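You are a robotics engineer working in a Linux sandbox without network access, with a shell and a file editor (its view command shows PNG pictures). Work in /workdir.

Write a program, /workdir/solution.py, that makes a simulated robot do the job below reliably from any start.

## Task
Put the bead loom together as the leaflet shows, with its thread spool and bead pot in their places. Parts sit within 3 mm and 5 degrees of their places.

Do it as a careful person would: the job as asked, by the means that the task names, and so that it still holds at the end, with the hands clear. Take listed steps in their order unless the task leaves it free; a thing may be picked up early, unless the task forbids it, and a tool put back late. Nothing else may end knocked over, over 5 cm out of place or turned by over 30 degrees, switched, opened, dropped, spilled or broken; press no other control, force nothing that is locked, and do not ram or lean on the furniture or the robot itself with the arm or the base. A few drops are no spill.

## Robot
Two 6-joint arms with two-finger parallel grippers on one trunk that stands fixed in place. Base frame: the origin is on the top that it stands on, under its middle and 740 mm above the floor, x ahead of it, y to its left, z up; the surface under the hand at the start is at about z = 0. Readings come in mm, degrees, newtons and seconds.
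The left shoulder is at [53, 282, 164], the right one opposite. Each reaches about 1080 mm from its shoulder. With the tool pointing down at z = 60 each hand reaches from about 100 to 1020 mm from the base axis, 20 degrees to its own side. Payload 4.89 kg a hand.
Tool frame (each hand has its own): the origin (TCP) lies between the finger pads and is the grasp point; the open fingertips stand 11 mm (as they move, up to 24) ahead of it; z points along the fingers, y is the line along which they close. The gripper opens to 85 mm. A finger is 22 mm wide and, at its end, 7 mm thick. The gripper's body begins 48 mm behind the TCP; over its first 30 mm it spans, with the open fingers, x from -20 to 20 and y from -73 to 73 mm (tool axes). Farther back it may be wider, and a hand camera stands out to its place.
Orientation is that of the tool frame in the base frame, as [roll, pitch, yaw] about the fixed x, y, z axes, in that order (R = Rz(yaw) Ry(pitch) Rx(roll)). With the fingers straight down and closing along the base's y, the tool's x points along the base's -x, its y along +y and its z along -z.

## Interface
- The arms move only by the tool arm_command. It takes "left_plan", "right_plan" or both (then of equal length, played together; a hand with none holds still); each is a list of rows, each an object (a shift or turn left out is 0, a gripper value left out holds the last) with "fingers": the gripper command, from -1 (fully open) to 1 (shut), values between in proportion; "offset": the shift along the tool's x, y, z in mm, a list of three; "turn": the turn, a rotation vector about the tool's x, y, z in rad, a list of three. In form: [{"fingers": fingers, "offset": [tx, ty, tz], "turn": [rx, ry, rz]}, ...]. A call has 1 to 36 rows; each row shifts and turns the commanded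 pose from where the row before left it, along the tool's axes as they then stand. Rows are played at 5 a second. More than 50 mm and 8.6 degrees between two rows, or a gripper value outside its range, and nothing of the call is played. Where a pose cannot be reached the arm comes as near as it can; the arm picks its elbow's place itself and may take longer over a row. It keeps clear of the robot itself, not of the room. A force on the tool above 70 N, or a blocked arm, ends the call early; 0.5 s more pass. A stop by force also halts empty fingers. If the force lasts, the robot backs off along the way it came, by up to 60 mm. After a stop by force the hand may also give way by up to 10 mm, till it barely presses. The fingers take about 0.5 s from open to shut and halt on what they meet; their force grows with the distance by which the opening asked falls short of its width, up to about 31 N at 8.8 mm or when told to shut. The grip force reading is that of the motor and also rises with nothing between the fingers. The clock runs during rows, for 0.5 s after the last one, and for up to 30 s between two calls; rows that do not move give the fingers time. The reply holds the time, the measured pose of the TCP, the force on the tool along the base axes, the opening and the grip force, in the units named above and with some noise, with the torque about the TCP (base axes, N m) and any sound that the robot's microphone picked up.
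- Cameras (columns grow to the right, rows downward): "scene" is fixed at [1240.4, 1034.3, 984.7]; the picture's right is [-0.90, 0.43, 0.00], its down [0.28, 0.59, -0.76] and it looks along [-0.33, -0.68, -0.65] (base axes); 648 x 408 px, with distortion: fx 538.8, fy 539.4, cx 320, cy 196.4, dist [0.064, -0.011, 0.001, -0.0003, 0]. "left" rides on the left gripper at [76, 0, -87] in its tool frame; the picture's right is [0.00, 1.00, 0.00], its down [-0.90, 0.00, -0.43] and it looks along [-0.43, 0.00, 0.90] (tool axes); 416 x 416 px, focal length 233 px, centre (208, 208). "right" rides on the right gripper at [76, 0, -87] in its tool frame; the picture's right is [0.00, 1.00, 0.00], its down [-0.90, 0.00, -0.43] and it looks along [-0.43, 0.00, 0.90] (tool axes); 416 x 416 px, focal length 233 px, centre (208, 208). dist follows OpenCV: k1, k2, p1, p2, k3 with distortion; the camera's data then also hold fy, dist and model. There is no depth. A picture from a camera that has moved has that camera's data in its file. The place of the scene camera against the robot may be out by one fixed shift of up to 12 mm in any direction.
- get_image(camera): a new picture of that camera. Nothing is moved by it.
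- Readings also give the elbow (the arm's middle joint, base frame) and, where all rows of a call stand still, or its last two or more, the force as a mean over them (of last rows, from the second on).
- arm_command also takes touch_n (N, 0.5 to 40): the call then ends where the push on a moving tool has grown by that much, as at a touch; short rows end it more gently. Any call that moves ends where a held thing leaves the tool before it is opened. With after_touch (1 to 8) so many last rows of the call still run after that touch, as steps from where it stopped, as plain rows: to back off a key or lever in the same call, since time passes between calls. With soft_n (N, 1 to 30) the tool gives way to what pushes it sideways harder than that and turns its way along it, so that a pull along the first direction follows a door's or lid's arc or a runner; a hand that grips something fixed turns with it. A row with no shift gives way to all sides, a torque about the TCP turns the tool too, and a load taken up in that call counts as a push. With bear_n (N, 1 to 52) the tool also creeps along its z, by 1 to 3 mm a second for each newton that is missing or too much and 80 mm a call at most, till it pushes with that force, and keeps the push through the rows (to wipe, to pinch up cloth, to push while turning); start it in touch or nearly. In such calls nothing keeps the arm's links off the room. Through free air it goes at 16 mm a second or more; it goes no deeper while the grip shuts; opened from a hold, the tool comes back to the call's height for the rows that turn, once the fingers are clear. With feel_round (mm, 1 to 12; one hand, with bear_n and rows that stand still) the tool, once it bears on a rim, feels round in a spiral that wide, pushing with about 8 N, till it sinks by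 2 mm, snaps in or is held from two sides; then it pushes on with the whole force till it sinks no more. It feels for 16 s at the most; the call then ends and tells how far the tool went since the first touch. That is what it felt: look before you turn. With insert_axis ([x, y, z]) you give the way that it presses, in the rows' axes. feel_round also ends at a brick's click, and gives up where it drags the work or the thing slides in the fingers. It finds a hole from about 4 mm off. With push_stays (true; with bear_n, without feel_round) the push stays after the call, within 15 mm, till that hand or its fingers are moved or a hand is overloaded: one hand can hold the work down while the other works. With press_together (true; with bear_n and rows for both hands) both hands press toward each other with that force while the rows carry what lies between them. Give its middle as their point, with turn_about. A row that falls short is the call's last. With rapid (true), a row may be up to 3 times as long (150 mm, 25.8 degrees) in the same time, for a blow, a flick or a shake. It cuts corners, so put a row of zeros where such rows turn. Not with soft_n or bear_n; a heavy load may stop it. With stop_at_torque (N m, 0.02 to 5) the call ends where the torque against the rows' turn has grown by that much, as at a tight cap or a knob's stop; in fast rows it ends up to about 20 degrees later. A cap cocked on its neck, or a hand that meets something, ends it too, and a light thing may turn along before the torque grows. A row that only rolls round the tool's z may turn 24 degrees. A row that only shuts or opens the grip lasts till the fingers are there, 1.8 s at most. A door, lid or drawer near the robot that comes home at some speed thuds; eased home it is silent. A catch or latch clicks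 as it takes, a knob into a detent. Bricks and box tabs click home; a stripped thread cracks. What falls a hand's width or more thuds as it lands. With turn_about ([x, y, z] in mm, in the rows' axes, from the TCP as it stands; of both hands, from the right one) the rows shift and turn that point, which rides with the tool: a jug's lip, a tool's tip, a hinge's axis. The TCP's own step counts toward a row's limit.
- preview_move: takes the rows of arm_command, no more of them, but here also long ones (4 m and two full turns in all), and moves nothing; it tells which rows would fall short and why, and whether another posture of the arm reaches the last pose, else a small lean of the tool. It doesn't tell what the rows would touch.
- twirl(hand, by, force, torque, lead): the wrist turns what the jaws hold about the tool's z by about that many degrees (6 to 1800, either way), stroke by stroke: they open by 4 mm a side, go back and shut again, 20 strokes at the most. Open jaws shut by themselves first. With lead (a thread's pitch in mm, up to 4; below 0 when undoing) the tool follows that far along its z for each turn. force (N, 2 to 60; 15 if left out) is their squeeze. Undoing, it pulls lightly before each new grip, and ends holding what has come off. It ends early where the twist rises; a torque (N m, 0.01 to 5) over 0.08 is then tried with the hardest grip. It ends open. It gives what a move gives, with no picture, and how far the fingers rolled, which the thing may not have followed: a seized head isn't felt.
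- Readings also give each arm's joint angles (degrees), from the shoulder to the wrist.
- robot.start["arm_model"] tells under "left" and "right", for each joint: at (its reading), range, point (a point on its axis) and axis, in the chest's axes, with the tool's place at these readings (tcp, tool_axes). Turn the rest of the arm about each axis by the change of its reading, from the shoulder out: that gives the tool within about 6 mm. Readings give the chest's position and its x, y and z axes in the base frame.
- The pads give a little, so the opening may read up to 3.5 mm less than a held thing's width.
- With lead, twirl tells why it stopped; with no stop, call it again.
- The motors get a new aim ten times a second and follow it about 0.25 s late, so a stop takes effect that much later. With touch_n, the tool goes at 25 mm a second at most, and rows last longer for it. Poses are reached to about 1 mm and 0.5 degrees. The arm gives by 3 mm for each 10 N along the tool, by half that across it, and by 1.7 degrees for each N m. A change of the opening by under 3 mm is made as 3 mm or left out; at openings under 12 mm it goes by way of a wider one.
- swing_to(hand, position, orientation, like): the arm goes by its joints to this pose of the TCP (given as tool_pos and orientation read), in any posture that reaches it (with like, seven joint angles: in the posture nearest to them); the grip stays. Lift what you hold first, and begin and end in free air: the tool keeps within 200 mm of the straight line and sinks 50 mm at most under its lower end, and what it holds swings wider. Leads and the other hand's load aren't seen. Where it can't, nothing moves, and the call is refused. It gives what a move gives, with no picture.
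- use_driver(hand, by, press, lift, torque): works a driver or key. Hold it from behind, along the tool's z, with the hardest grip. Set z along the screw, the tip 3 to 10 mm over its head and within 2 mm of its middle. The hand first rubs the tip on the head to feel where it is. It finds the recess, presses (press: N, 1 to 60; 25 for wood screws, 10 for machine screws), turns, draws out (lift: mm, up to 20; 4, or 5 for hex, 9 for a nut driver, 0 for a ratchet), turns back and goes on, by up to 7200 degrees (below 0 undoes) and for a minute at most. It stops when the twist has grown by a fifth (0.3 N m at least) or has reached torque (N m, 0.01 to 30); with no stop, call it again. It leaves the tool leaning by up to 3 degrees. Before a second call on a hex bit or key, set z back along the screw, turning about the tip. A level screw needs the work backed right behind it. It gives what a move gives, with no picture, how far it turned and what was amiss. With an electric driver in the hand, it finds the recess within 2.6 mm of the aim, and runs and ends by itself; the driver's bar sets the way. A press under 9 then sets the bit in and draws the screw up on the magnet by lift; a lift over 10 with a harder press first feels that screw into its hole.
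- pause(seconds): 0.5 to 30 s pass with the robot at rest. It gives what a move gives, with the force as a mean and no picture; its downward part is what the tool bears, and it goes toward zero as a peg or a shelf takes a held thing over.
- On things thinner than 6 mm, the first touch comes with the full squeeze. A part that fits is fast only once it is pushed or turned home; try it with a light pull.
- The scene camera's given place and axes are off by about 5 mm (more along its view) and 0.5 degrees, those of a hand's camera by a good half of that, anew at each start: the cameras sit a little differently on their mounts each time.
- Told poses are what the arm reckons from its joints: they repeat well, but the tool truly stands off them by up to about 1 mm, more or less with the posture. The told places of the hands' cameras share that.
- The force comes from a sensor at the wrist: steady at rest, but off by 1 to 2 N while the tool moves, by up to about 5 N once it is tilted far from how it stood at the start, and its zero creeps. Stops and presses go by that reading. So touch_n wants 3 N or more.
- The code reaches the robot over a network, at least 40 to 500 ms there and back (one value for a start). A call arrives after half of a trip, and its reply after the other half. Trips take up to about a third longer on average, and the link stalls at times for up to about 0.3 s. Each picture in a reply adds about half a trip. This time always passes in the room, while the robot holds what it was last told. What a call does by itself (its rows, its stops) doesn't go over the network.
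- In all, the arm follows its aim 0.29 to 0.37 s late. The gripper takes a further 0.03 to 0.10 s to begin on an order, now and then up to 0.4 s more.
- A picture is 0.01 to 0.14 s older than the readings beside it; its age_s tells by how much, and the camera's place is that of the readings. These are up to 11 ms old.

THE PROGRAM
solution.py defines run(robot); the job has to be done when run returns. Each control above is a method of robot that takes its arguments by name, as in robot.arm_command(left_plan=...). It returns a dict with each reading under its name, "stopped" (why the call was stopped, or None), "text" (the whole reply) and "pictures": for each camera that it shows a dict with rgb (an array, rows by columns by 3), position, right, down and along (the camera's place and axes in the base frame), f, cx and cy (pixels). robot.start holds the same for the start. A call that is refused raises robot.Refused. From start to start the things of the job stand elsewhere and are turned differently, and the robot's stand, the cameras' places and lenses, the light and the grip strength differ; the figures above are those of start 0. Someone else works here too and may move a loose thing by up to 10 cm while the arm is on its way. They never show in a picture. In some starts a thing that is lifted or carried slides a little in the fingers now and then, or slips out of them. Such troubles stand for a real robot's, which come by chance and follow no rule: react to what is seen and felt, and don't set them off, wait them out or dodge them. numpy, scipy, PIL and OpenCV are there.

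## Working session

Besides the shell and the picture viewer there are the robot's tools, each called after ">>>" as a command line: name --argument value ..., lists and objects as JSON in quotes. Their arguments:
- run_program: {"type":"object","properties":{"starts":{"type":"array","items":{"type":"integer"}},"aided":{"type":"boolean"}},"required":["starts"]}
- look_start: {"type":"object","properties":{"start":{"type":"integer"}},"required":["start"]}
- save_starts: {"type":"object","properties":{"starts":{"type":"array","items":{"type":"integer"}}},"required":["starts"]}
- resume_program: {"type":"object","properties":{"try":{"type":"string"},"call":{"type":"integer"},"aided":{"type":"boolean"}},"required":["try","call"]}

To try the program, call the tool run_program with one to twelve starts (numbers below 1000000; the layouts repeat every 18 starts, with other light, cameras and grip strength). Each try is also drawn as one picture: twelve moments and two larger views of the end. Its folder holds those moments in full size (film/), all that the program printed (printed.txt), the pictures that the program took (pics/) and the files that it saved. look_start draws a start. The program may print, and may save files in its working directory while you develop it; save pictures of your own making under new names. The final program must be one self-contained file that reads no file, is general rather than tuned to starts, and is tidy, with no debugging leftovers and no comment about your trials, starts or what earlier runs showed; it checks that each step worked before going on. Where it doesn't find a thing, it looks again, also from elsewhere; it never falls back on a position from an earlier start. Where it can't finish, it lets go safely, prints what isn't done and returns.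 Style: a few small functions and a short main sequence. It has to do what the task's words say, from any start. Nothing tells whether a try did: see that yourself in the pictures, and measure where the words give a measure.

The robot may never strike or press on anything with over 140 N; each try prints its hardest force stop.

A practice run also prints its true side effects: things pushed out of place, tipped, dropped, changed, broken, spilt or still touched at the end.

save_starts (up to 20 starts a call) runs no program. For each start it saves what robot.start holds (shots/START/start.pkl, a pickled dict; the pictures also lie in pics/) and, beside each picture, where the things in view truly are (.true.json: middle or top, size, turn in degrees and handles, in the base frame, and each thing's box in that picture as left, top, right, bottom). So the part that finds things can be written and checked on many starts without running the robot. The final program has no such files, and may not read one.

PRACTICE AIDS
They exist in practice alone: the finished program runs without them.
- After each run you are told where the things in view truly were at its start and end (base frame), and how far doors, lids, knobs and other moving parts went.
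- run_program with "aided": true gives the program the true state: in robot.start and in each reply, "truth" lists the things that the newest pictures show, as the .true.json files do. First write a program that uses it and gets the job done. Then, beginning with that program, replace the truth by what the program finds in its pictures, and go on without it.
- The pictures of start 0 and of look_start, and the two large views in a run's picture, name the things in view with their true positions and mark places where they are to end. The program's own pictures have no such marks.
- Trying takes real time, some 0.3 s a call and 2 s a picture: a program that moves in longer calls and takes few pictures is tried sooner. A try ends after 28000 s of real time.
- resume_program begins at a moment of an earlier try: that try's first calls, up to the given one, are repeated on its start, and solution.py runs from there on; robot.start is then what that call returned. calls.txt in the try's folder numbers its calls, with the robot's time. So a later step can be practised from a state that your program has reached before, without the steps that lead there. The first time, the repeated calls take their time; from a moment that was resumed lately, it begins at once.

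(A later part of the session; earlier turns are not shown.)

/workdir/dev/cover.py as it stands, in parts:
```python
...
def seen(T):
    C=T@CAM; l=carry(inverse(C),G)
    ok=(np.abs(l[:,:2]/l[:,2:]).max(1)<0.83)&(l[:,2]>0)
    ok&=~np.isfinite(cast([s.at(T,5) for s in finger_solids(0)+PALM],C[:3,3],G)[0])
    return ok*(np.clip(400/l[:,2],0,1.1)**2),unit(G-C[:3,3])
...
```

>>> run_program --starts '[140,141,142,143,144,145,146,147,148,149]' --aided false

```text
start 140: the program ran to its end; ended at 851 s after 351 calls; force stops 0; side effects: none; picture: runs/025_start140/film.png
truly, at the start (base frame, mm): loom base middle [849.0, 88.0, 26.0], turned 161.0 degrees; notched side plate middle [924.0, -224.0, 46.0], turned 9.0 degrees; notched side plate middle [916.0, -178.0, 46.0], turned 9.0 degrees; notched side plate middle [909.0, -133.0, 46.0], turned 9.0 degrees; notched side plate middle [901.0, -87.0, 46.0], turned 9.0 degrees; wooden roller middle [955.0, 265.0, 22.0], turned 88.0 degrees; steel warp bar middle [949.0, 505.0, 6.0], turned -41.0 degrees; wooden roller middle [957.0, 316.0, 22.0], turned 88.0 degrees; steel warp bar middle [765.0, 297.0, 6.0], turned -106.0 degrees; purple thread spool middle [992.0, -375.0, 19.0], turned 113.0 degrees; orange bead pot middle [740.0, 468.0, 18.0], turned 48.0 degrees; leaflet middle [543.0, -175.0, 133.0], turned 92.0 degrees; leaflet middle [554.0, 285.0, 133.0], turned -90.0 degrees; green gemstone middle [308.0, 374.0, 12.0], turned -90.0 degrees; blue gemstone middle [308.0, 267.0, 13.0], turned -90.0 degrees; slotted stand middle [912.0, -156.0, 8.0], turned 99.0 degrees
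truly, at the end (base frame, mm): loom base middle [849.0, 88.0, 26.0], turned 161.0 degrees; notched side plate middle [729.0, 85.0, 49.0], turned 160.0 degrees; notched side plate middle [757.0, 165.0, 49.0], turned 161.0 degrees; notched side plate middle [940.0, 11.0, 49.0], turned -19.0 degrees; notched side plate middle [968.0, 90.0, 49.0], turned -19.0 degrees; wooden roller middle [967.0, 46.0, 56.0], turned -19.0 degrees; steel warp bar middle [938.0, 56.0, 83.0], turned -20.0 degrees; wooden roller middle [730.0, 129.0, 56.0], turned 160.0 degrees; steel warp bar middle [759.0, 119.0, 83.0], turned 161.0 degrees; purple thread spool middle [882.0, 76.0, 39.0], turned 133.0 degrees; orange bead pot middle [815.0, 100.0, 30.0], turned 170.0 degrees; jump ring wire spool middle [400.0, -670.0, 75.0], turned 180.0 degrees
Setback: the pot is not where it should be.
The loom is put together.

start 141: the program ran to its end; ended at 786 s after 289 calls; force stops 0; side effects: none; picture: runs/025_start141/film.png
truly, at the start (base frame, mm): loom base middle [841.0, -72.0, 26.0], turned -134.0 degrees; notched side plate middle [935.0, -425.0, 46.0], turned 17.0 degrees; notched side plate middle [921.0, -381.0, 46.0], turned 17.0 degrees; notched side plate middle [908.0, -337.0, 46.0], turned 17.0 degrees; notched side plate middle [894.0, -293.0, 46.0], turned 17.0 degrees; wooden roller middle [926.0, 178.0, 17.0], turned -84.0 degrees; steel warp bar middle [889.0, 376.0, 6.0], turned -150.0 degrees; wooden roller middle [953.0, 360.0, 15.0], turned 179.0 degrees; steel warp bar middle [772.0, 256.0, 6.0], turned 99.0 degrees; purple thread spool middle [788.0, -327.0, 19.0], turned 26.0 degrees; orange bead pot middle [766.0, 198.0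, 18.0], turned -87.0 degrees; jump ring wire spool middle [400.0, -820.0, 75.0], turned 180.0 degrees; leaflet middle [545.0, -349.0, 133.0], turned 88.0 degrees; white gemstone middle [305.0, -393.0, 12.0], turned -90.0 degrees; white gemstone middle [250.0, -382.0, 12.0], turned -90.0 degrees; white gemstone middle [305.0, -318.0, 12.0], turned -90.0 degrees
truly, at the end (base frame, mm): loom base middle [841.0, -72.0, 26.0], turned -134.0 degrees; notched side plate middle [733.0, -124.0, 49.0], turned -134.0 degrees; notched side plate middle [794.0, -182.0, 49.0], turned -134.0 degrees; notched side plate middle [949.0, -20.0, 49.0], turned 46.0 degrees; notched side plate middle [888.0, 38.0, 49.0], turned 46.0 degrees; wooden roller middle [753.0, -163.0, 56.0], turned -134.0 degrees; steel warp bar middle [907.0, -3.0, 83.0], turned -134.0 degrees; wooden roller middle [928.0, 19.0, 56.0], turned 47.0 degrees; steel warp bar middle [774.0, -141.0, 83.0], turned -133.0 degrees; purple thread spool middle [865.0, -46.0, 39.0], turned -23.0 degrees; orange bead pot middle [816.0, -99.0, 30.0], turned 145.0 degrees
The loom is put together.

start 142: the program ran to its end; ended at 1062 s after 431 calls; force stops 0; side effects: none; picture: runs/025_start142/film.png
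truly, at the start (base frame, mm): loom base middle [793.0, 12.0, 26.0], turned -69.0 degrees; notched side plate middle [784.0, -340.0, 46.0], turned 1.0 degrees; notched side plate middle [783.0, -294.0, 46.0], turned 1.0 degrees; notched side plate middle [782.0, -248.0, 46.0], turned 1.0 degrees; notched side plate middle [781.0, -203.0, 46.0], turned 1.0 degrees; wooden roller middle [930.0, 236.0, 22.0], turned 90.0 degrees; steel warp bar middle [823.0, 398.0, 6.0], turned -154.0 degrees; wooden roller middle [934.0, 443.0, 11.0], turned 106.0 degrees; steel warp bar middle [689.0, 266.0, 6.0], turned -15.0 degrees; purple thread spool middle [961.0, -52.0, 19.0], turned 123.0 degrees; orange bead pot middle [995.0, 122.0, 18.0], turned 155.0 degrees; leaflet middle [554.0, 235.0, 133.0], turned -90.0 degrees; leaflet middle [523.0, -236.0, 133.0], turned 92.0 degrees; white gemstone middle [305.0, -218.0, 12.0], turned -90.0 degrees; white gemstone middle [305.0, -293.0, 12.0], turned -90.0 degrees; large stone tray middle [250.0, 272.0, 6.0], turned -90.0 degrees
truly, at the end (base frame, mm): loom base middle [791.0, 10.0, 26.0], turned -68.0 degrees; notched side plate middle [795.0, -109.0, 49.0], turned -68.0 degrees; notched side plate middle [872.0, -78.0, 49.0], turned -68.0 degrees; notched side plate middle [789.0, 130.0, 49.0], turned 112.0 degrees; notched side plate middle [711.0, 98.0, 49.0], turned 112.0 degrees; wooden roller middle [744.0, 126.0, 56.0], turned -68.0 degrees; steel warp bar middle [755.0, 98.0, 83.0], turned 112.0 degrees; wooden roller middle [839.0, -106.0, 56.0], turned -68.0 degrees; steel warp bar middle [828.0, -77.0, 83.0], turned 112.0 degrees; purple thread spool middle [779.0, 43.0, 39.0], turned -139.0 degrees;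 orange bead pot middle [805.0, -24.0, 30.0], turned 107.0 degrees; jump ring wire spool middle [400.0, -720.0, 75.0], turned 180.0 degrees
Setback: the roller slipped out of the fingers.
The loom is put together.

start 143: the program ran to its end; ended at 1078 s after 389 calls; force stops 0; side effects: none; picture: runs/025_start143/film.png
truly, at the start (base frame, mm): loom base middle [924.0, 5.0, 26.0], turned -90.0 degrees; notched side plate middle [831.0, -343.0, 46.0], turned 14.0 degrees; notched side plate middle [820.0, -299.0, 46.0], turned 14.0 degrees; notched side plate middle [809.0, -254.0, 46.0], turned 14.0 degrees; notched side plate middle [797.0, -210.0, 46.0], turned 14.0 degrees; wooden roller middle [790.0, 83.0, 11.0], turned 161.0 degrees; steel warp bar middle [967.0, 457.0, 6.0], turned 92.0 degrees; wooden roller middle [777.0, 254.0, 11.0], turned -90.0 degrees; steel warp bar middle [948.0, 344.0, 12.0], turned 116.0 degrees; purple thread spool middle [833.0, -430.0, 19.0], turned 125.0 degrees; orange bead pot middle [733.0, -19.0, 18.0], turned 2.0 degrees; leaflet middle [554.0, 235.0, 133.0], turned -90.0 degrees; jump ring wire spool middle [400.0, -720.0, 75.0], turned -180.0 degrees; blue gemstone middle [308.0, 217.0, 13.0], turned -90.0 degrees; red sorting dish middle [270.0, -860.0, 76.0], turned -180.0 degrees; red gemstone middle [250.0, 272.0, 14.0], turned -90.0 degrees
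truly, at the end (base frame, mm): loom base middle [924.0, 5.0, 26.0], turned -90.0 degrees; notched side plate middle [967.0, -106.0, 49.0], turned -90.0 degrees; notched side plate middle [883.0, -107.0, 49.0], turned -90.0 degrees; notched side plate middle [965.0, 117.0, 49.0], turned 90.0 degrees; notched side plate middle [881.0, 117.0, 49.0], turned 90.0 degrees; wooden roller middle [923.0, 131.0, 56.0], turned 90.0 degrees; steel warp bar middle [923.0, 100.0, 83.0], turned 90.0 degrees; wooden roller middle [924.0, -121.0, 56.0], turned -90.0 degrees; steel warp bar middle [925.0, -89.0, 83.0], turned 90.0 degrees; purple thread spool middle [924.0, 40.0, 39.0], turned 79.0 degrees; orange bead pot middle [924.0, -32.0, 30.0], turned 141.0 degrees; jump ring wire spool middle [400.0, -720.0, 75.0], turned -180.0 degrees
Setback: the plate slipped out of the fingers.
The loom is put together.

start 144: the program ran to its end; ended at 784 s after 307 calls; force stops 0; side effects: none; picture: runs/025_start144/film.png
truly, at the start (base frame, mm): loom base middle [843.0, -49.0, 26.0], turned 89.0 degrees; notched side plate middle [826.0, -401.0, 46.0], turned 17.0 degrees; notched side plate middle [812.0, -357.0, 46.0], turned 17.0 degrees; notched side plate middle [799.0, -313.0, 46.0], turned 17.0 degrees; notched side plate middle [785.0, -269.0, 46.0], turned 17.0 degrees; wooden roller middle [971.0, 188.0, 17.0], turned 125.0 degrees; steel warp bar middle [958.0, 419.0, 6.0], turned -44.0 degrees; wooden roller middle [739.0, -46.0, 11.0], turned -175.0 degrees; steel warp bar middle [790.0, 210.0, 6.0], turned -104.0 degrees; purple thread spool middle [999.0, -105.0, 19.0], turned -143.0 degrees; orange bead pot middle [711.0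, 85.0, 18.0], turned 65.0 degrees; leaflet middle [553.0, -268.0, 133.0], turned 98.0 degrees; leaflet middle [554.0, 185.0, 133.0], turned -90.0 degrees; slotted stand middle [806.0, -335.0, 8.0], turned 107.0 degrees; large stone tray middle [250.0, 222.0, 6.0], turned -90.0 degrees
truly, at the end (base frame, mm): loom base middle [843.0, -49.0, 26.0], turned 89.0 degrees; notched side plate middle [882.0, -162.0, 49.0], turned -91.0 degrees; notched side plate middle [798.0, -160.0, 49.0], turned -91.0 degrees; notched side plate middle [803.0, 64.0, 49.0], turned 89.0 degrees; notched side plate middle [887.0, 62.0, 49.0], turned 88.0 degrees; wooden roller middle [847.0, 76.0, 56.0], turned 89.0 degrees; steel warp bar middle [841.0, -144.0, 83.0], turned -91.0 degrees; wooden roller middle [839.0, -176.0, 56.0], turned 89.0 degrees; steel warp bar middle [845.0, 46.0, 83.0], turned -92.0 degrees; purple thread spool middle [841.0, -86.0, 39.0], turned 111.0 degrees; orange bead pot middle [844.0, -13.0, 30.0], turned -41.0 degrees; jump ring wire spool middle [400.0, -770.0, 75.0], turned 180.0 degrees
The loom is put together.

start 145: the program ran to its end; ended at 947 s after 344 calls; force stops 0; side effects: none; picture: runs/025_start145/film.png
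truly, at the start (base frame, mm): loom base middle [772.0, 48.0, 26.0], turned -92.0 degrees; notched side plate middle [857.0, -290.0, 46.0], turned -11.0 degrees; notched side plate middle [866.0, -245.0, 46.0], turned -11.0 degrees; notched side plate middle [874.0, -200.0, 46.0], turned -11.0 degrees; notched side plate middle [883.0, -154.0, 46.0], turned -11.0 degrees; wooden roller middle [1028.0, 185.0, 11.0], turned 165.0 degrees; steel warp bar middle [915.0, 81.0, 6.0], turned 176.0 degrees; wooden roller middle [924.0, 238.0, 22.0], turned 89.0 degrees; steel warp bar middle [919.0, 380.0, 8.0], turned 46.0 degrees; purple thread spool middle [768.0, -259.0, 19.0], turned -132.0 degrees; orange bead pot middle [722.0, 256.0, 18.0], turned -24.0 degrees; leaflet middle [554.0, 185.0, 133.0], turned -90.0 degrees; jump ring wire spool middle [400.0, -770.0, 75.0], turned 180.0 degrees; red gemstone middle [250.0, 222.0, 14.0], turned -90.0 degrees; large stone tray middle [250.0, 222.0, 6.0], turned -90.0 degrees; leaflet middle [572.0, -303.0, 133.0], turned 85.0 degrees
truly, at the end (base frame, mm): loom base middle [770.0, 48.0, 26.0], turned -91.0 degrees; notched side plate middle [811.0, -65.0, 49.0], turned -91.0 degrees; notched side plate middle [727.0, -64.0, 49.0], turned -91.0 degrees; notched side plate middle [729.0, 161.0, 49.0], turned 89.0 degrees; notched side plate middle [813.0, 160.0, 49.0], turned 90.0 degrees; wooden roller middle [769.0, -79.0, 56.0], turned 89.0 degrees; steel warp bar middle [768.0, -48.0, 83.0], turned -91.0 degrees; wooden roller middle [771.0, 174.0, 56.0], turned -90.0 degrees; steel warp bar middle [771.0, 143.0, 83.0], turned 89.0 degrees; purple thread spool middle [770.0, 85.0, 39.0], turned 146.0 degrees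; orange bead pot middle [769.0, 12.0, 30.0], turned -10.0 degrees; jump ring wire spool middle [400.0, -770.0, 75.0], turned 180.0 degrees
The loom is put together.

start 146: the program ran to its end; ended at 1007 s after 356 calls; force stops 0; side effects: none; picture: runs/025_start146/film.png
truly, at the start (base frame, mm): loom base middle [870.0, 11.0, 26.0], turned 95.0 degrees; notched side plate middle [778.0, -358.0, 46.0], turned -23.0 degrees; notched side plate middle [796.0, -316.0, 46.0], turned -23.0 degrees; notched side plate middle [814.0, -274.0, 46.0], turned -23.0 degrees; notched side plate middle [831.0, -231.0, 46.0], turned -23.0 degrees; wooden roller middle [1016.0, 76.0, 11.0], turned 13.0 degrees; steel warp bar middle [682.0, 211.0, 6.0], turned -167.0 degrees; wooden roller middle [722.0, 72.0, 11.0], turned 25.0 degrees; steel warp bar middle [848.0, 190.0, 6.0], turned 75.0 degrees; purple thread spool middle [930.0, -363.0, 19.0], turned 145.0 degrees; orange bead pot middle [746.0, 256.0, 18.0], turned -80.0 degrees; leaflet middle [554.0, 235.0, 133.0], turned -90.0 degrees; leaflet middle [575.0, -221.0, 133.0], turned 93.0 degrees; slotted stand middle [805.0, -295.0, 8.0], turned 67.0 degrees; blue gemstone middle [308.0, 217.0, 13.0], turned -90.0 degrees; red gemstone middle [250.0, 272.0, 14.0], turned -90.0 degrees
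truly, at the end (base frame, mm): loom base middle [868.0, 10.0, 26.0], turned 96.0 degrees; notched side plate middle [837.0, -105.0, 49.0], turned -84.0 degrees; notched side plate middle [921.0, -97.0, 49.0], turned -84.0 degrees; notched side plate middle [899.0, 126.0, 49.0], turned 95.0 degrees; notched side plate middle [815.0, 118.0, 49.0], turned 95.0 degrees; wooden roller middle [881.0, -115.0, 56.0], turned 96.0 degrees; steel warp bar middle [859.0, 105.0, 83.0], turned 95.0 degrees; wooden roller middle [856.0, 136.0, 56.0], turned -85.0 degrees; steel warp bar middle [877.0, -85.0, 83.0], turned 96.0 degrees; purple thread spool middle [872.0, -25.0, 39.0], turned 132.0 degrees; orange bead pot middle [864.0, 45.0, 30.0], turned -39.0 degrees; jump ring wire spool middle [400.0, -720.0, 75.0], turned 180.0 degrees
Setback: the fingers did not shut on the pot.
The loom is put together.

start 147: the program ran to its end; ended at 879 s after 344 calls; force stops 0; side effects: none; picture: runs/025_start147/film.png
truly, at the start (base frame, mm): loom base middle [843.0, -47.0, 26.0], turned 90.0 degrees; notched side plate middle [980.0, -391.0, 46.0], turned 34.0 degrees; notched side plate middle [955.0, -353.0, 46.0], turned 34.0 degrees; notched side plate middle [929.0, -315.0, 46.0], turned 34.0 degrees; notched side plate middle [903.0, -277.0, 46.0], turned 34.0 degrees; wooden roller middle [997.0, -39.0, 11.0], turned -103.0 degrees; steel warp bar middle [911.0, 202.0, 12.0], turned -176.0 degrees; wooden roller middle [747.0, 311.0, 11.0], turned -171.0 degrees; steel warp bar middle [939.0, 412.0, 6.0], turned 59.0 degrees; purple thread spool middle [764.0, -273.0, 19.0], turned -132.0 degrees; orange bead pot middle [769.0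, 172.0, 18.0], turned 142.0 degrees; leaflet middle [554.0, 185.0, 133.0], turned -90.0 degrees; green gemstone middle [308.0, 274.0, 12.0], turned -90.0 degrees; jump ring wire spool middle [400.0, -770.0, 75.0], turned 180.0 degrees; blue gemstone middle [308.0, 167.0, 13.0], turned -90.0 degrees; red gemstone middle [250.0, 222.0, 14.0], turned -90.0 degrees
truly, at the end (base frame, mm): loom base middle [842.0, -47.0, 26.0], turned 90.0 degrees; notched side plate middle [884.0, 65.0, 49.0], turned 90.0 degrees; notched side plate middle [800.0, 65.0, 49.0], turned 90.0 degrees; notched side plate middle [884.0, -159.0, 49.0], turned -90.0 degrees; notched side plate middle [800.0, -159.0, 49.0], turned -90.0 degrees; wooden roller middle [841.0, -173.0, 56.0], turned -91.0 degrees; steel warp bar middle [841.0, -142.0, 83.0], turned -90.0 degrees; wooden roller middle [841.0, 79.0, 56.0], turned 90.0 degrees; steel warp bar middle [842.0, 48.0, 83.0], turned -90.0 degrees; purple thread spool middle [841.0, -83.0, 39.0], turned 175.0 degrees; orange bead pot middle [842.0, -11.0, 30.0], turned 75.0 degrees; jump ring wire spool middle [400.0, -770.0, 75.0], turned 180.0 degrees
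Setback: the bar is not where it should be.
The loom is put together.

start 148: the program ran to its end; ended at 1499 s after 522 calls; force stops 0; side effects: none; picture: runs/025_start148/film.png
truly, at the start (base frame, mm): loom base middle [875.0, -15.0, 26.0], turned -90.0 degrees; notched side plate middle [934.0, -385.0, 46.0], turned 18.0 degrees; notched side plate middle [920.0, -341.0, 46.0], turned 18.0 degrees; notched side plate middle [906.0, -297.0, 46.0], turned 18.0 degrees; notched side plate middle [892.0, -254.0, 46.0], turned 18.0 degrees; wooden roller middle [794.0, 337.0, 11.0], turned 78.0 degrees; steel warp bar middle [894.0, 182.0, 6.0], turned -90.0 degrees; wooden roller middle [793.0, 267.0, 11.0], turned -82.0 degrees; steel warp bar middle [868.0, 440.0, 6.0], turned -73.0 degrees; purple thread spool middle [1023.0, -231.0, 19.0], turned 141.0 degrees; orange bead pot middle [747.0, 198.0, 18.0], turned 24.0 degrees; leaflet middle [537.0, -260.0, 133.0], turned 106.0 degrees; leaflet middle [554.0, 235.0, 133.0], turned -90.0 degrees; small stone tray middle [250.0, -252.0, 6.0], turned -90.0 degrees; blue gemstone middle [308.0, 217.0, 13.0], turned -90.0 degrees; green gemstone middle [308.0, 324.0, 12.0], turned -90.0 degrees
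truly, at the end (base frame, mm): loom base middle [871.0, -14.0, 26.0], turned -91.0 degrees; notched side plate middle [828.0, -126.0, 49.0], turned -91.0 degrees; notched side plate middle [915.0, 97.0, 49.0], turned 89.0 degrees; notched side plate middle [912.0, -127.0, 49.0], turned -91.0 degrees; notched side plate middle [831.0, 98.0, 49.0], turned 89.0 degrees; wooden roller middle [873.0, 111.0, 56.0], turned 89.0 degrees; steel warp bar middle [870.0, -110.0, 83.0], turned -91.0 degrees; wooden roller middle [869.0, -141.0, 56.0], turned 89.0 degrees; steel warp bar middle [873.0, 80.0, 83.0], turned 89.0 degrees; purple thread spool middle [872.0, 22.0, 39.0], turned 115.0 degrees; orange bead pot middle [870.0, -50.0, 30.0], turned 94.0 degrees; jump ring wire spool middle [400.0, -720.0, 75.0], turned 180.0 degrees
Setback: the roller does not go in.
Setback: the roller is not where it should be.
Setback: the roller does not go in.
The loom is put together.

start 149: the program ran to its end; ended at 833 s after 327 calls; force stops 0; side effects: none; picture: runs/025_start149/film.png
truly, at the start (base frame, mm): loom base middle [826.0, 49.0, 26.0], turned 100.0 degrees; notched side plate middle [857.0, -327.0, 46.0], turned 9.0 degrees; notched side plate middle [850.0, -282.0, 46.0], turned 9.0 degrees; notched side plate middle [843.0, -236.0, 46.0], turned 9.0 degrees; notched side plate middle [835.0, -191.0, 46.0], turned 9.0 degrees; wooden roller middle [984.0, 34.0, 11.0], turned 44.0 degrees; steel warp bar middle [991.0, 285.0, 6.0], turned -38.0 degrees; wooden roller middle [930.0, 551.0, 12.0], turned 104.0 degrees; steel warp bar middle [824.0, 463.0, 6.0], turned -24.0 degrees; purple thread spool middle [699.0, 36.0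, 19.0], turned 159.0 degrees; orange bead pot middle [833.0, 327.0, 18.0], turned -25.0 degrees; leaflet middle [554.0, 285.0, 133.0], turned -90.0 degrees; jump ring wire spool middle [400.0, -670.0, 75.0], turned 180.0 degrees; jar lid middle [500.0, -890.0, 128.0], turned 180.0 degrees; red sorting dish middle [270.0, -810.0, 76.0], turned 180.0 degrees; clasp jar middle [500.0, -890.0, 93.0], turned 180.0 degrees
truly, at the end (base frame, mm): loom base middle [825.0, 49.0, 26.0], turned 100.0 degrees; notched side plate middle [803.0, -69.0, 49.0], turned -80.0 degrees; notched side plate middle [886.0, -55.0, 49.0], turned -80.0 degrees; notched side plate middle [848.0, 166.0, 49.0], turned 99.0 degrees; notched side plate middle [765.0, 152.0, 49.0], turned 99.0 degrees; wooden roller middle [846.0, -76.0, 56.0], turned 100.0 degrees; steel warp bar middle [843.0, -46.0, 83.0], turned -80.0 degrees; wooden roller middle [804.0, 172.0, 56.0], turned 99.0 degrees; steel warp bar middle [809.0, 143.0, 83.0], turned -81.0 degrees; purple thread spool middle [832.0, 13.0, 39.0], turned -129.0 degrees; orange bead pot middle [820.0, 84.0, 30.0], turned 15.0 degrees; jump ring wire spool middle [400.0, -670.0, 75.0], turned 180.0 degrees
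The loom is put together.
```

```bash
cd /workdir; ls runs/025_start148 runs/025_start148/film; cat runs/025_start148/printed.txt | head -20; cat > dev/chk.py <<'EOF'
# reads lines "start: bx by yaw | plates x y z yaw ... " 
import sys,re,numpy as np
for line in open(sys.argv[1]):
    if not line.strip(): continue
    name,rest=line.split(':',1); g=[[list(map(float,t.split())) for t in grp.split(',')] for grp in rest.split('|')]
    (b,),pl,ro,ba,(sp,),(po,)=g
    a=np.radians(b[2]); R=np.array([[np.cos(a),np.sin(a)],[-np.sin(a),np.cos(a)]])
    loc=lambda p:R@(np.array(p[:2])-b[:2]); wrap=lambda d,m:(d+m/2)%m-m/2
    e=[];t=[];seen=set()
    for p in pl:
        q=loc(p); s=np.sign(q); seen.add(('p',*s)); e.append(np.linalg.norm([*(q-s*[112,42]),p[2]-49])); t.append(abs(wrap(p[3]-b[2]-(180 if s[0]>0 else 0),360)))
    for k,grp,x,z in(('r',ro,126,56),('b',ba,95.5,83)):
        for p in grp:
            q=loc(p); seen.add((k,np.sign(q[0]))); e.append(np.linalg.norm([abs(q[0])-x,q[1],p[2]-z])); t.append(abs(wrap(p[3]-b[2],180)))
    e.append(np.linalg.norm([*(loc(sp)-[-36,0]),sp[2]-39])); e.append(np.linalg.norm([*(loc(po)-[36,0]),po[2]-30]))
    print(name,'seats',len(seen),'worst mm %.1f'%max(e),'worst deg %.0f'%max(t),np.round(e,1))
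EOF
cat > /tmp/r25.txt <<'EOF'
140: 849 88 161|729 85 49 160,757 165 49 161,940 11 49 -19,968 90 49 -19|967 46 56 -19,730 129 56 160|938 56 83 -20,759 119 83 161|882 76 39|815 100 30
141: 841 -72 -134|733 -124 49 -134,794 -182 49 -134,949 -20 49 46,888 38 49 46|753 -163 56 -134,928 19 56 47|907 -3 83 -134,774 -141 83 -133|865 -46 39|816 -99 30
142: 791 10 -68|795 -109 49 -68,872 -78 49 -68,789 130 49 112,711 98 49 112|744 126 56 -68,839 -106 56 -68|755 98 83 112,828 -77 83 112|779 43 39|805 -24 30
143: 924 5 -90|967 -106 49 -90,883 -107 49 -90,965 117 49 90,881 117 49 90|923 131 56 90,924 -121 56 -90|923 100 83 90,925 -89 83 90|924 40 39|924 -32 30
144: 843 -49 89|882 -162 49 -91,798 -160 49 -91,803 64 49 89,887 62 49 88|847 76 56 89,839 -176 56 89|841 -144 83 -91,845 46 83 -92|841 -86 39|844 -13 30
145: 770 48 -91|811 -65 49 -91,727 -64 49 -91,729 161 49 89,813 160 49 90|769 -79 56 89,771 174 56 -90|768 -48 83 -91,771 143 83 89|770 85 39|769 12 30
146: 868 10 96|837 -105 49 -84,921 -97 49 -84,899 126 49 95,815 118 49 95|881 -115 56 96,856 136 56 -85|859 105 83 95,877 -85 83 96|872 -25 39|864 45 30
147: 842 -47 90|884 65 49 90,800 65 49 90,884 -159 49 -90,800 -159 49 -90|841 -173 56 -91,841 79 56 90|841 -142 83 -90,842 48 83 -90|841 -83 39|842 -11 30
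148: 871 -14 -91|828 -126 49 -91,915 97 49 89,912 -127 49 -91,831 98 49 89|873 111 56 89,869 -141 56 89|870 -110 83 -91,873 80 83 89|872 22 39|870 -50 30
149: 825 49 100|803 -69 49 -80,886 -55 49 -80,848 166 49 99,765 152 49 99|846 -76 56 100,804 172 56 99|843 -46 83 -80,809 143 83 -81|832 13 39|820 84 30
EOF
python3 dev/chk.py /tmp/r25.txt
```

```text
runs/025_start148:
calls.txt
film
film.png
pics
printed.txt
solution.py

runs/025_start148/film:
00_0s.png
01_40s.png
02_107s.png
03_150s.png
04_235s.png
05_347s.png
06_499s.png
07_704s.png
08_963s.png
09_1127s.png
10_1339s.png
11_1499s.png
Setback: the roller does not go in.
Setback: the roller is not where it should be.
Setback: the roller does not go in.
The loom is put together.
140 seats 8 worst mm 1.6 worst deg 180 [0.5 0.9 1.5 1.4 1.5 0.1 1.6 0.3 1.1 0.3]
141 seats 8 worst mm 1.1 worst deg 180 [0.6 0.6 0.6 0.6 0.6 0.6 0.5 0.7 1.  1.1]
142 seats 8 worst mm 2.0 worst deg 180 [1.1 0.2 1.1 0.9 0.8 1.1 0.6 2.  1.5 0.8]
143 seats 8 worst mm 1.8 worst deg 180 [1.4 1.  1.  1.  1.  0.  1.1 1.8 1.  1. ]
144 seats 8 worst mm 2.1 worst deg 180 [1.1 1.1 0.3 0.3 2.1 2.1 0.6 0.6 1.7 0.4]
145 seats 8 worst mm 1.6 worst deg 180 [1.  1.2 1.  1.2 1.6 1.2 0.6 0.8 1.2 0.4]
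146 seats 8 worst mm 1.4 worst deg 180 [1.2 0.5 1.  1.1 0.4 1.4 1.  1.  0.8 0.8]
147 seats 8 worst mm 1.1 worst deg 180 [0.  0.  0.  0.  1.  1.  1.1 0.5 1.  0. ]
148 seats 8 worst mm 1.5 worst deg 180 [1.2 0.3 1.  0.7 1.  1.  0.8 1.5 0.4 0.4]
149 seats 8 worst mm 1.7 worst deg 180 [0.4 1.  1.2 0.8 1.3 1.4 1.7 0.6 0.9 1.3]
```

View /workdir/runs/025_start148/film.png

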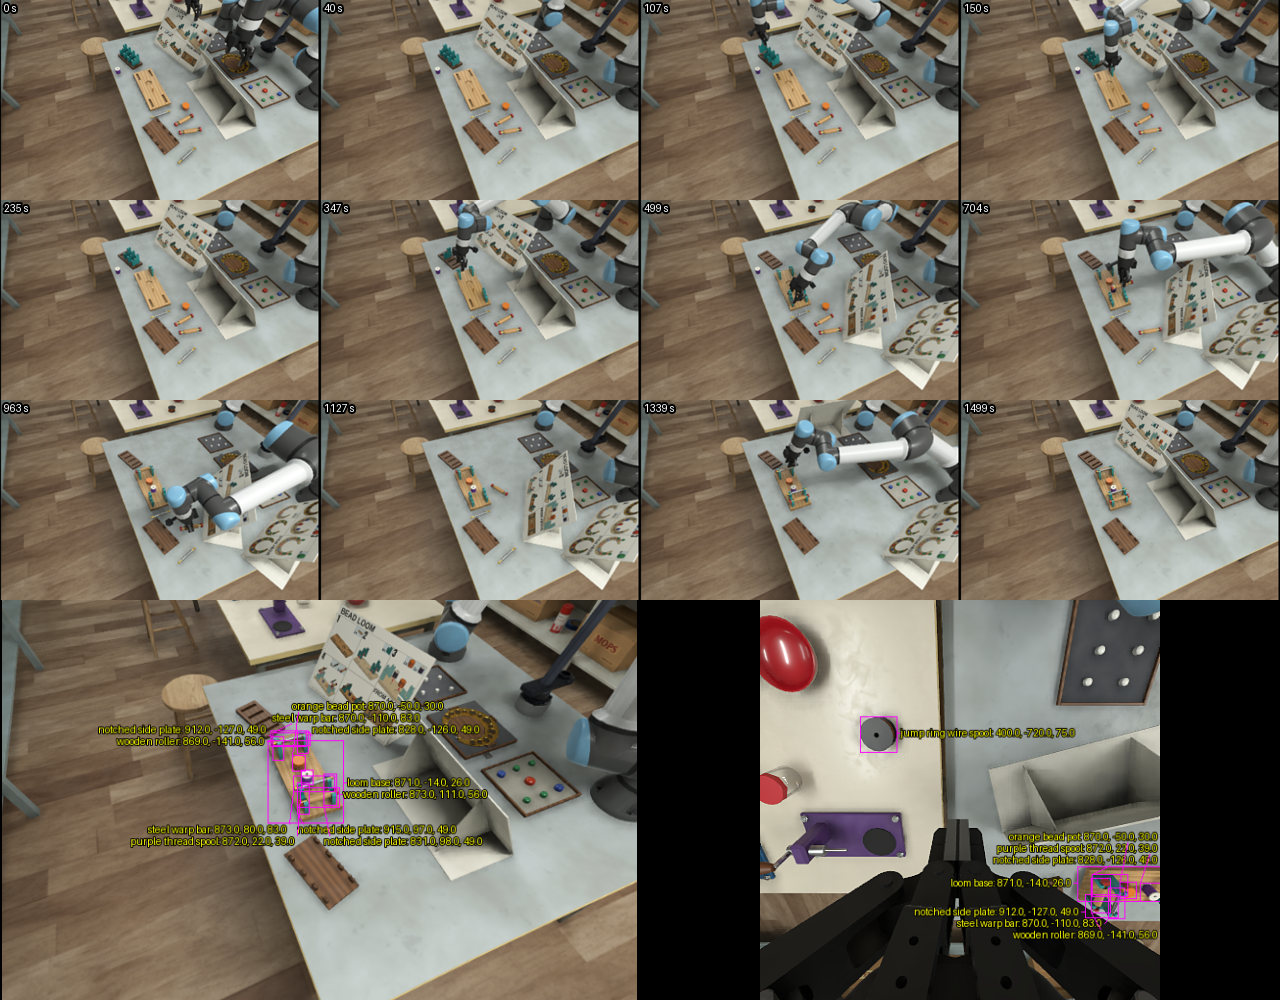

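```bash
cd /workdir; ls runs/025_start148/pics | grep png | tail -20 | tr '\n' ' '; ls v | grep -i -E "leaf|card|step" | head -20
```

```text
(no output)
```

```bash
cd /workdir; python3 - <<'EOF'
import cv2,glob,numpy as np
fs=sorted(glob.glob('runs/025_start148/pics/*.png'))
sel=fs[7:14]+fs[:7]
sel=[f for f in fs if f.split('/')[-1][:3] in('552','554','556','558','560','566','568','570','572','574')]+fs[:2]
ims=[cv2.putText(cv2.imread(f),f.split('/')[-1],(5,15),0,.5,(0,255,255)) for f in sel]
cv2.imwrite('v/end148.png',np.vstack([np.hstack(ims[i:i+4]) for i in range(0,12,4)]))
EOF
```

```text
(no output)
```

View /workdir/v/end148.png

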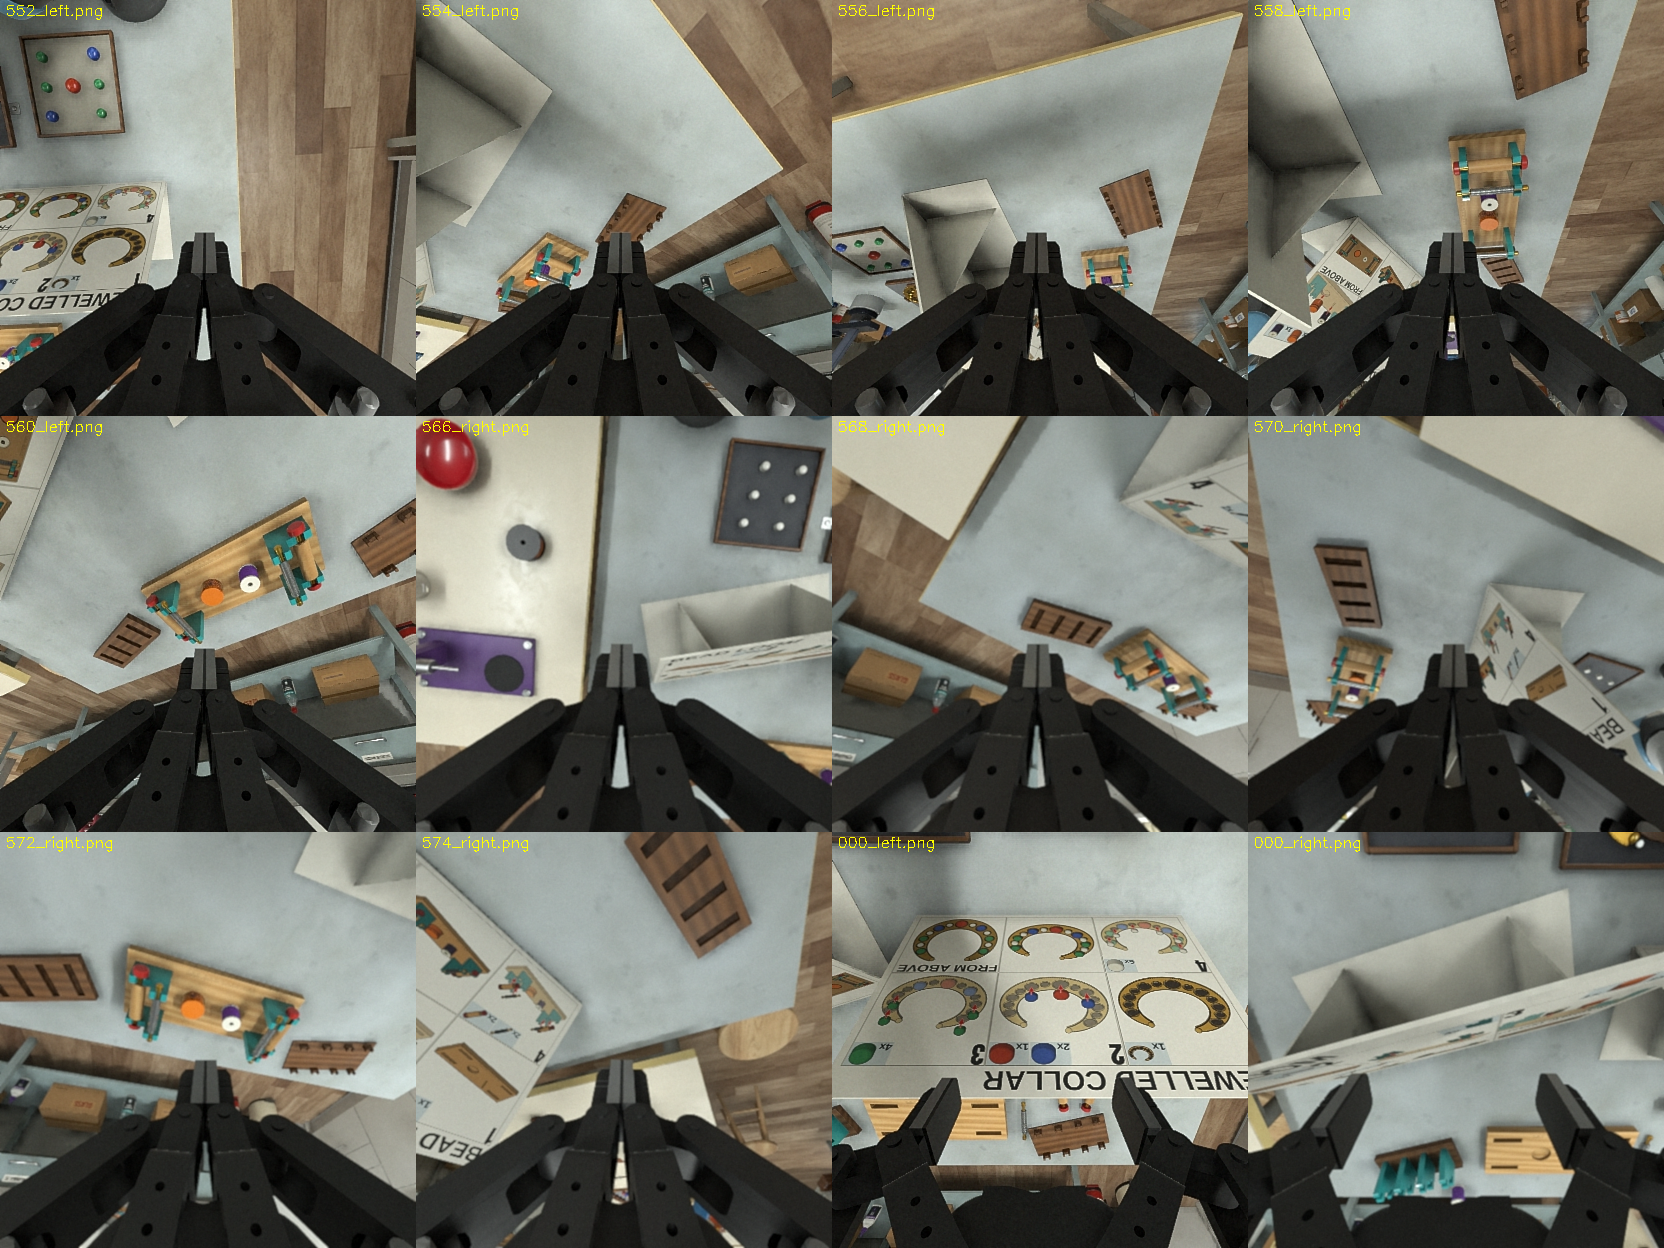

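```bash
cd /workdir; ls -t v | head -100 | tr '\n' ' '; echo; ls -tr v | head -40 | tr '\n' ' '; ls runs/003_start4/pics | head -40 | tr '\n' ' '; ls runs | head -8
```

```text
end148.png a.png b.png a36.png a38.png map_012_start41.png map_012_start64.png c.png m2.png m1.png m0.png 
m0.png m1.png m2.png c.png map_012_start64.png map_012_start41.png a38.png a36.png b.png a.png end148.png 000_left.json 000_left.png 000_right.json 000_right.png 000_scene.json 000_scene.png 004_right.json 004_right.png 007_right.json 007_right.png 009_right.json 009_right.png 011_right.json 011_right.png 014_right.json 014_right.png 018_right.json 018_right.png 022_right.json 022_right.png 024_right.json 024_right.png 028_right.json 028_right.png 031_right.json 031_right.png 034_right.json 034_right.png 036_right.json 036_right.png 039_right.json 039_right.png 044_left.json 044_left.png 047_left.json 047_left.png 049_left.json 049_left.png 052_left.json 052_left.png 002_start1
003_start4
004_start4
005_start4
006_start18
006_start19
006_start20
006_start21
```

```bash
cd /workdir; python3 - <<'EOF'
import cv2,glob,numpy as np
for r in ('002_start1','003_start4'):
    fs=[f for f in sorted(glob.glob(f'runs/{r}/pics/*.png')) if 'scene' not in f][:24]
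    ims=[cv2.putText(cv2.resize(cv2.imread(f),(208,208)),f.split('/')[-1],(5,15),0,.5,(0,255,255)) for f in fs]
    while len(ims)%8: ims.append(ims[0]*0)
    cv2.imwrite(f'v/t_{r}.png',np.vstack([np.hstack(ims[i:i+8]) for i in range(0,len(ims),8)]))
cv2.imwrite('v/t_both.png',np.vstack([cv2.imread(f'v/t_{r}.png') for r in ('002_start1','003_start4')]))
EOF
```

```text
(no output)
```

View /workdir/v/t_both.png

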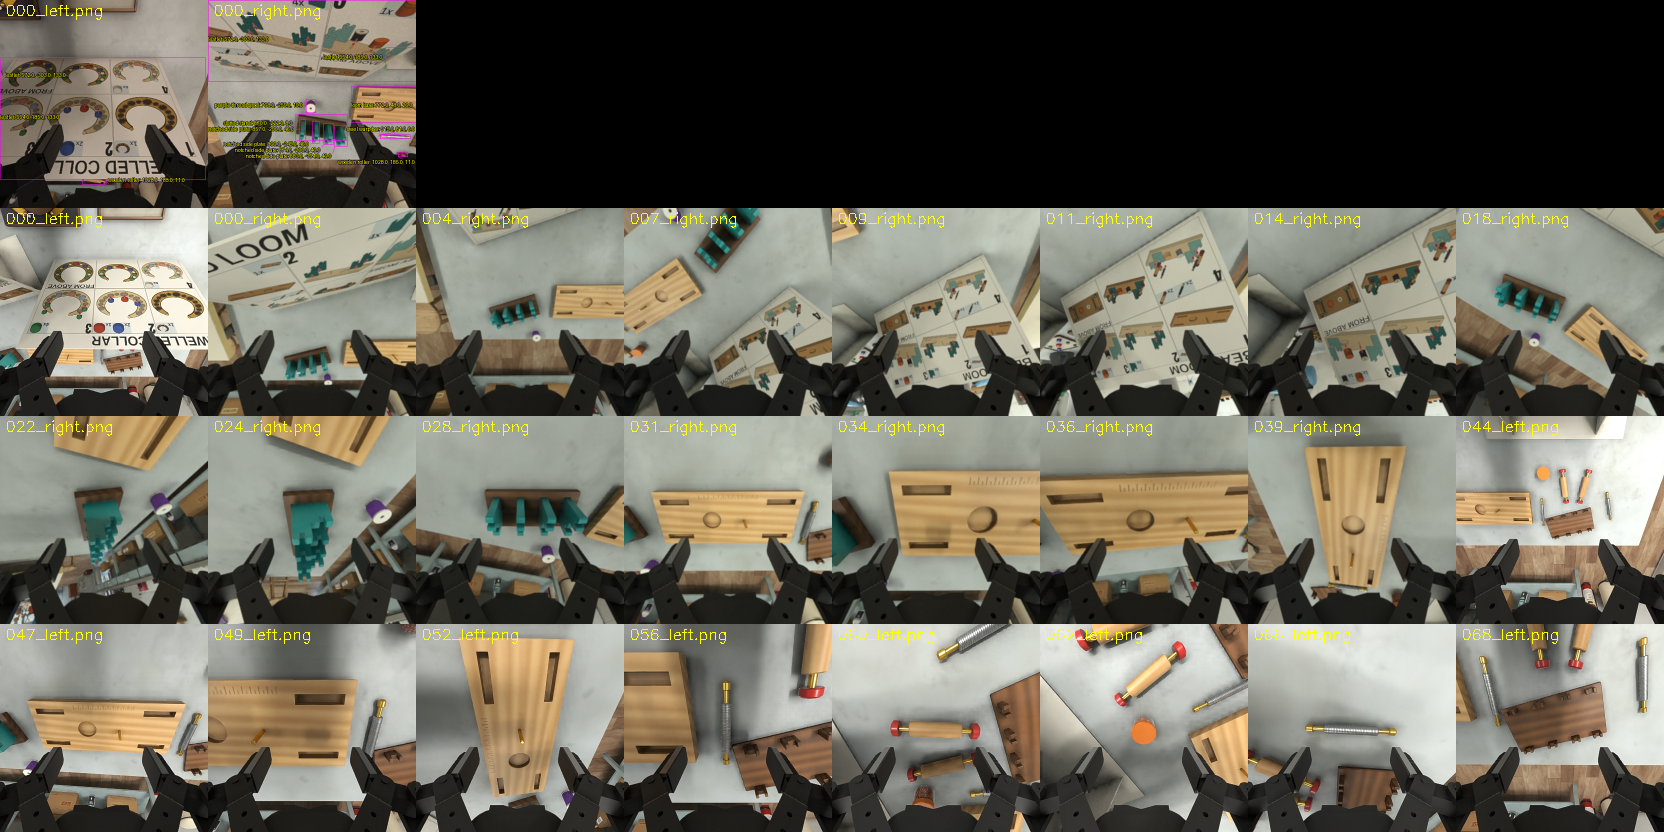

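```bash
cd /workdir; python3 - <<'EOF'
import cv2,numpy as np
def big(f,ang,c,s,size=(820,620)):
    M=cv2.getRotationMatrix2D(c,ang,s); M[:,2]+=np.array(size)/2-c
    return cv2.warpAffine(cv2.imread(f),M,size,flags=cv2.INTER_CUBIC)
a=big('runs/003_start4/pics/011_right.png',155,(220,190),2.4); b=big('runs/003_start4/pics/014_right.png',155,(270,190),2.4)
c=big('runs/025_start148/pics/560_left.png',-28,(235,165),3.6); d=big('runs/025_start148/pics/572_right.png',12,(215,175),3.6)
cv2.imwrite('v/cmp.png',np.vstack([np.hstack([a,b]),np.hstack([c,d])]))
EOF
```

```text
(no output)
```

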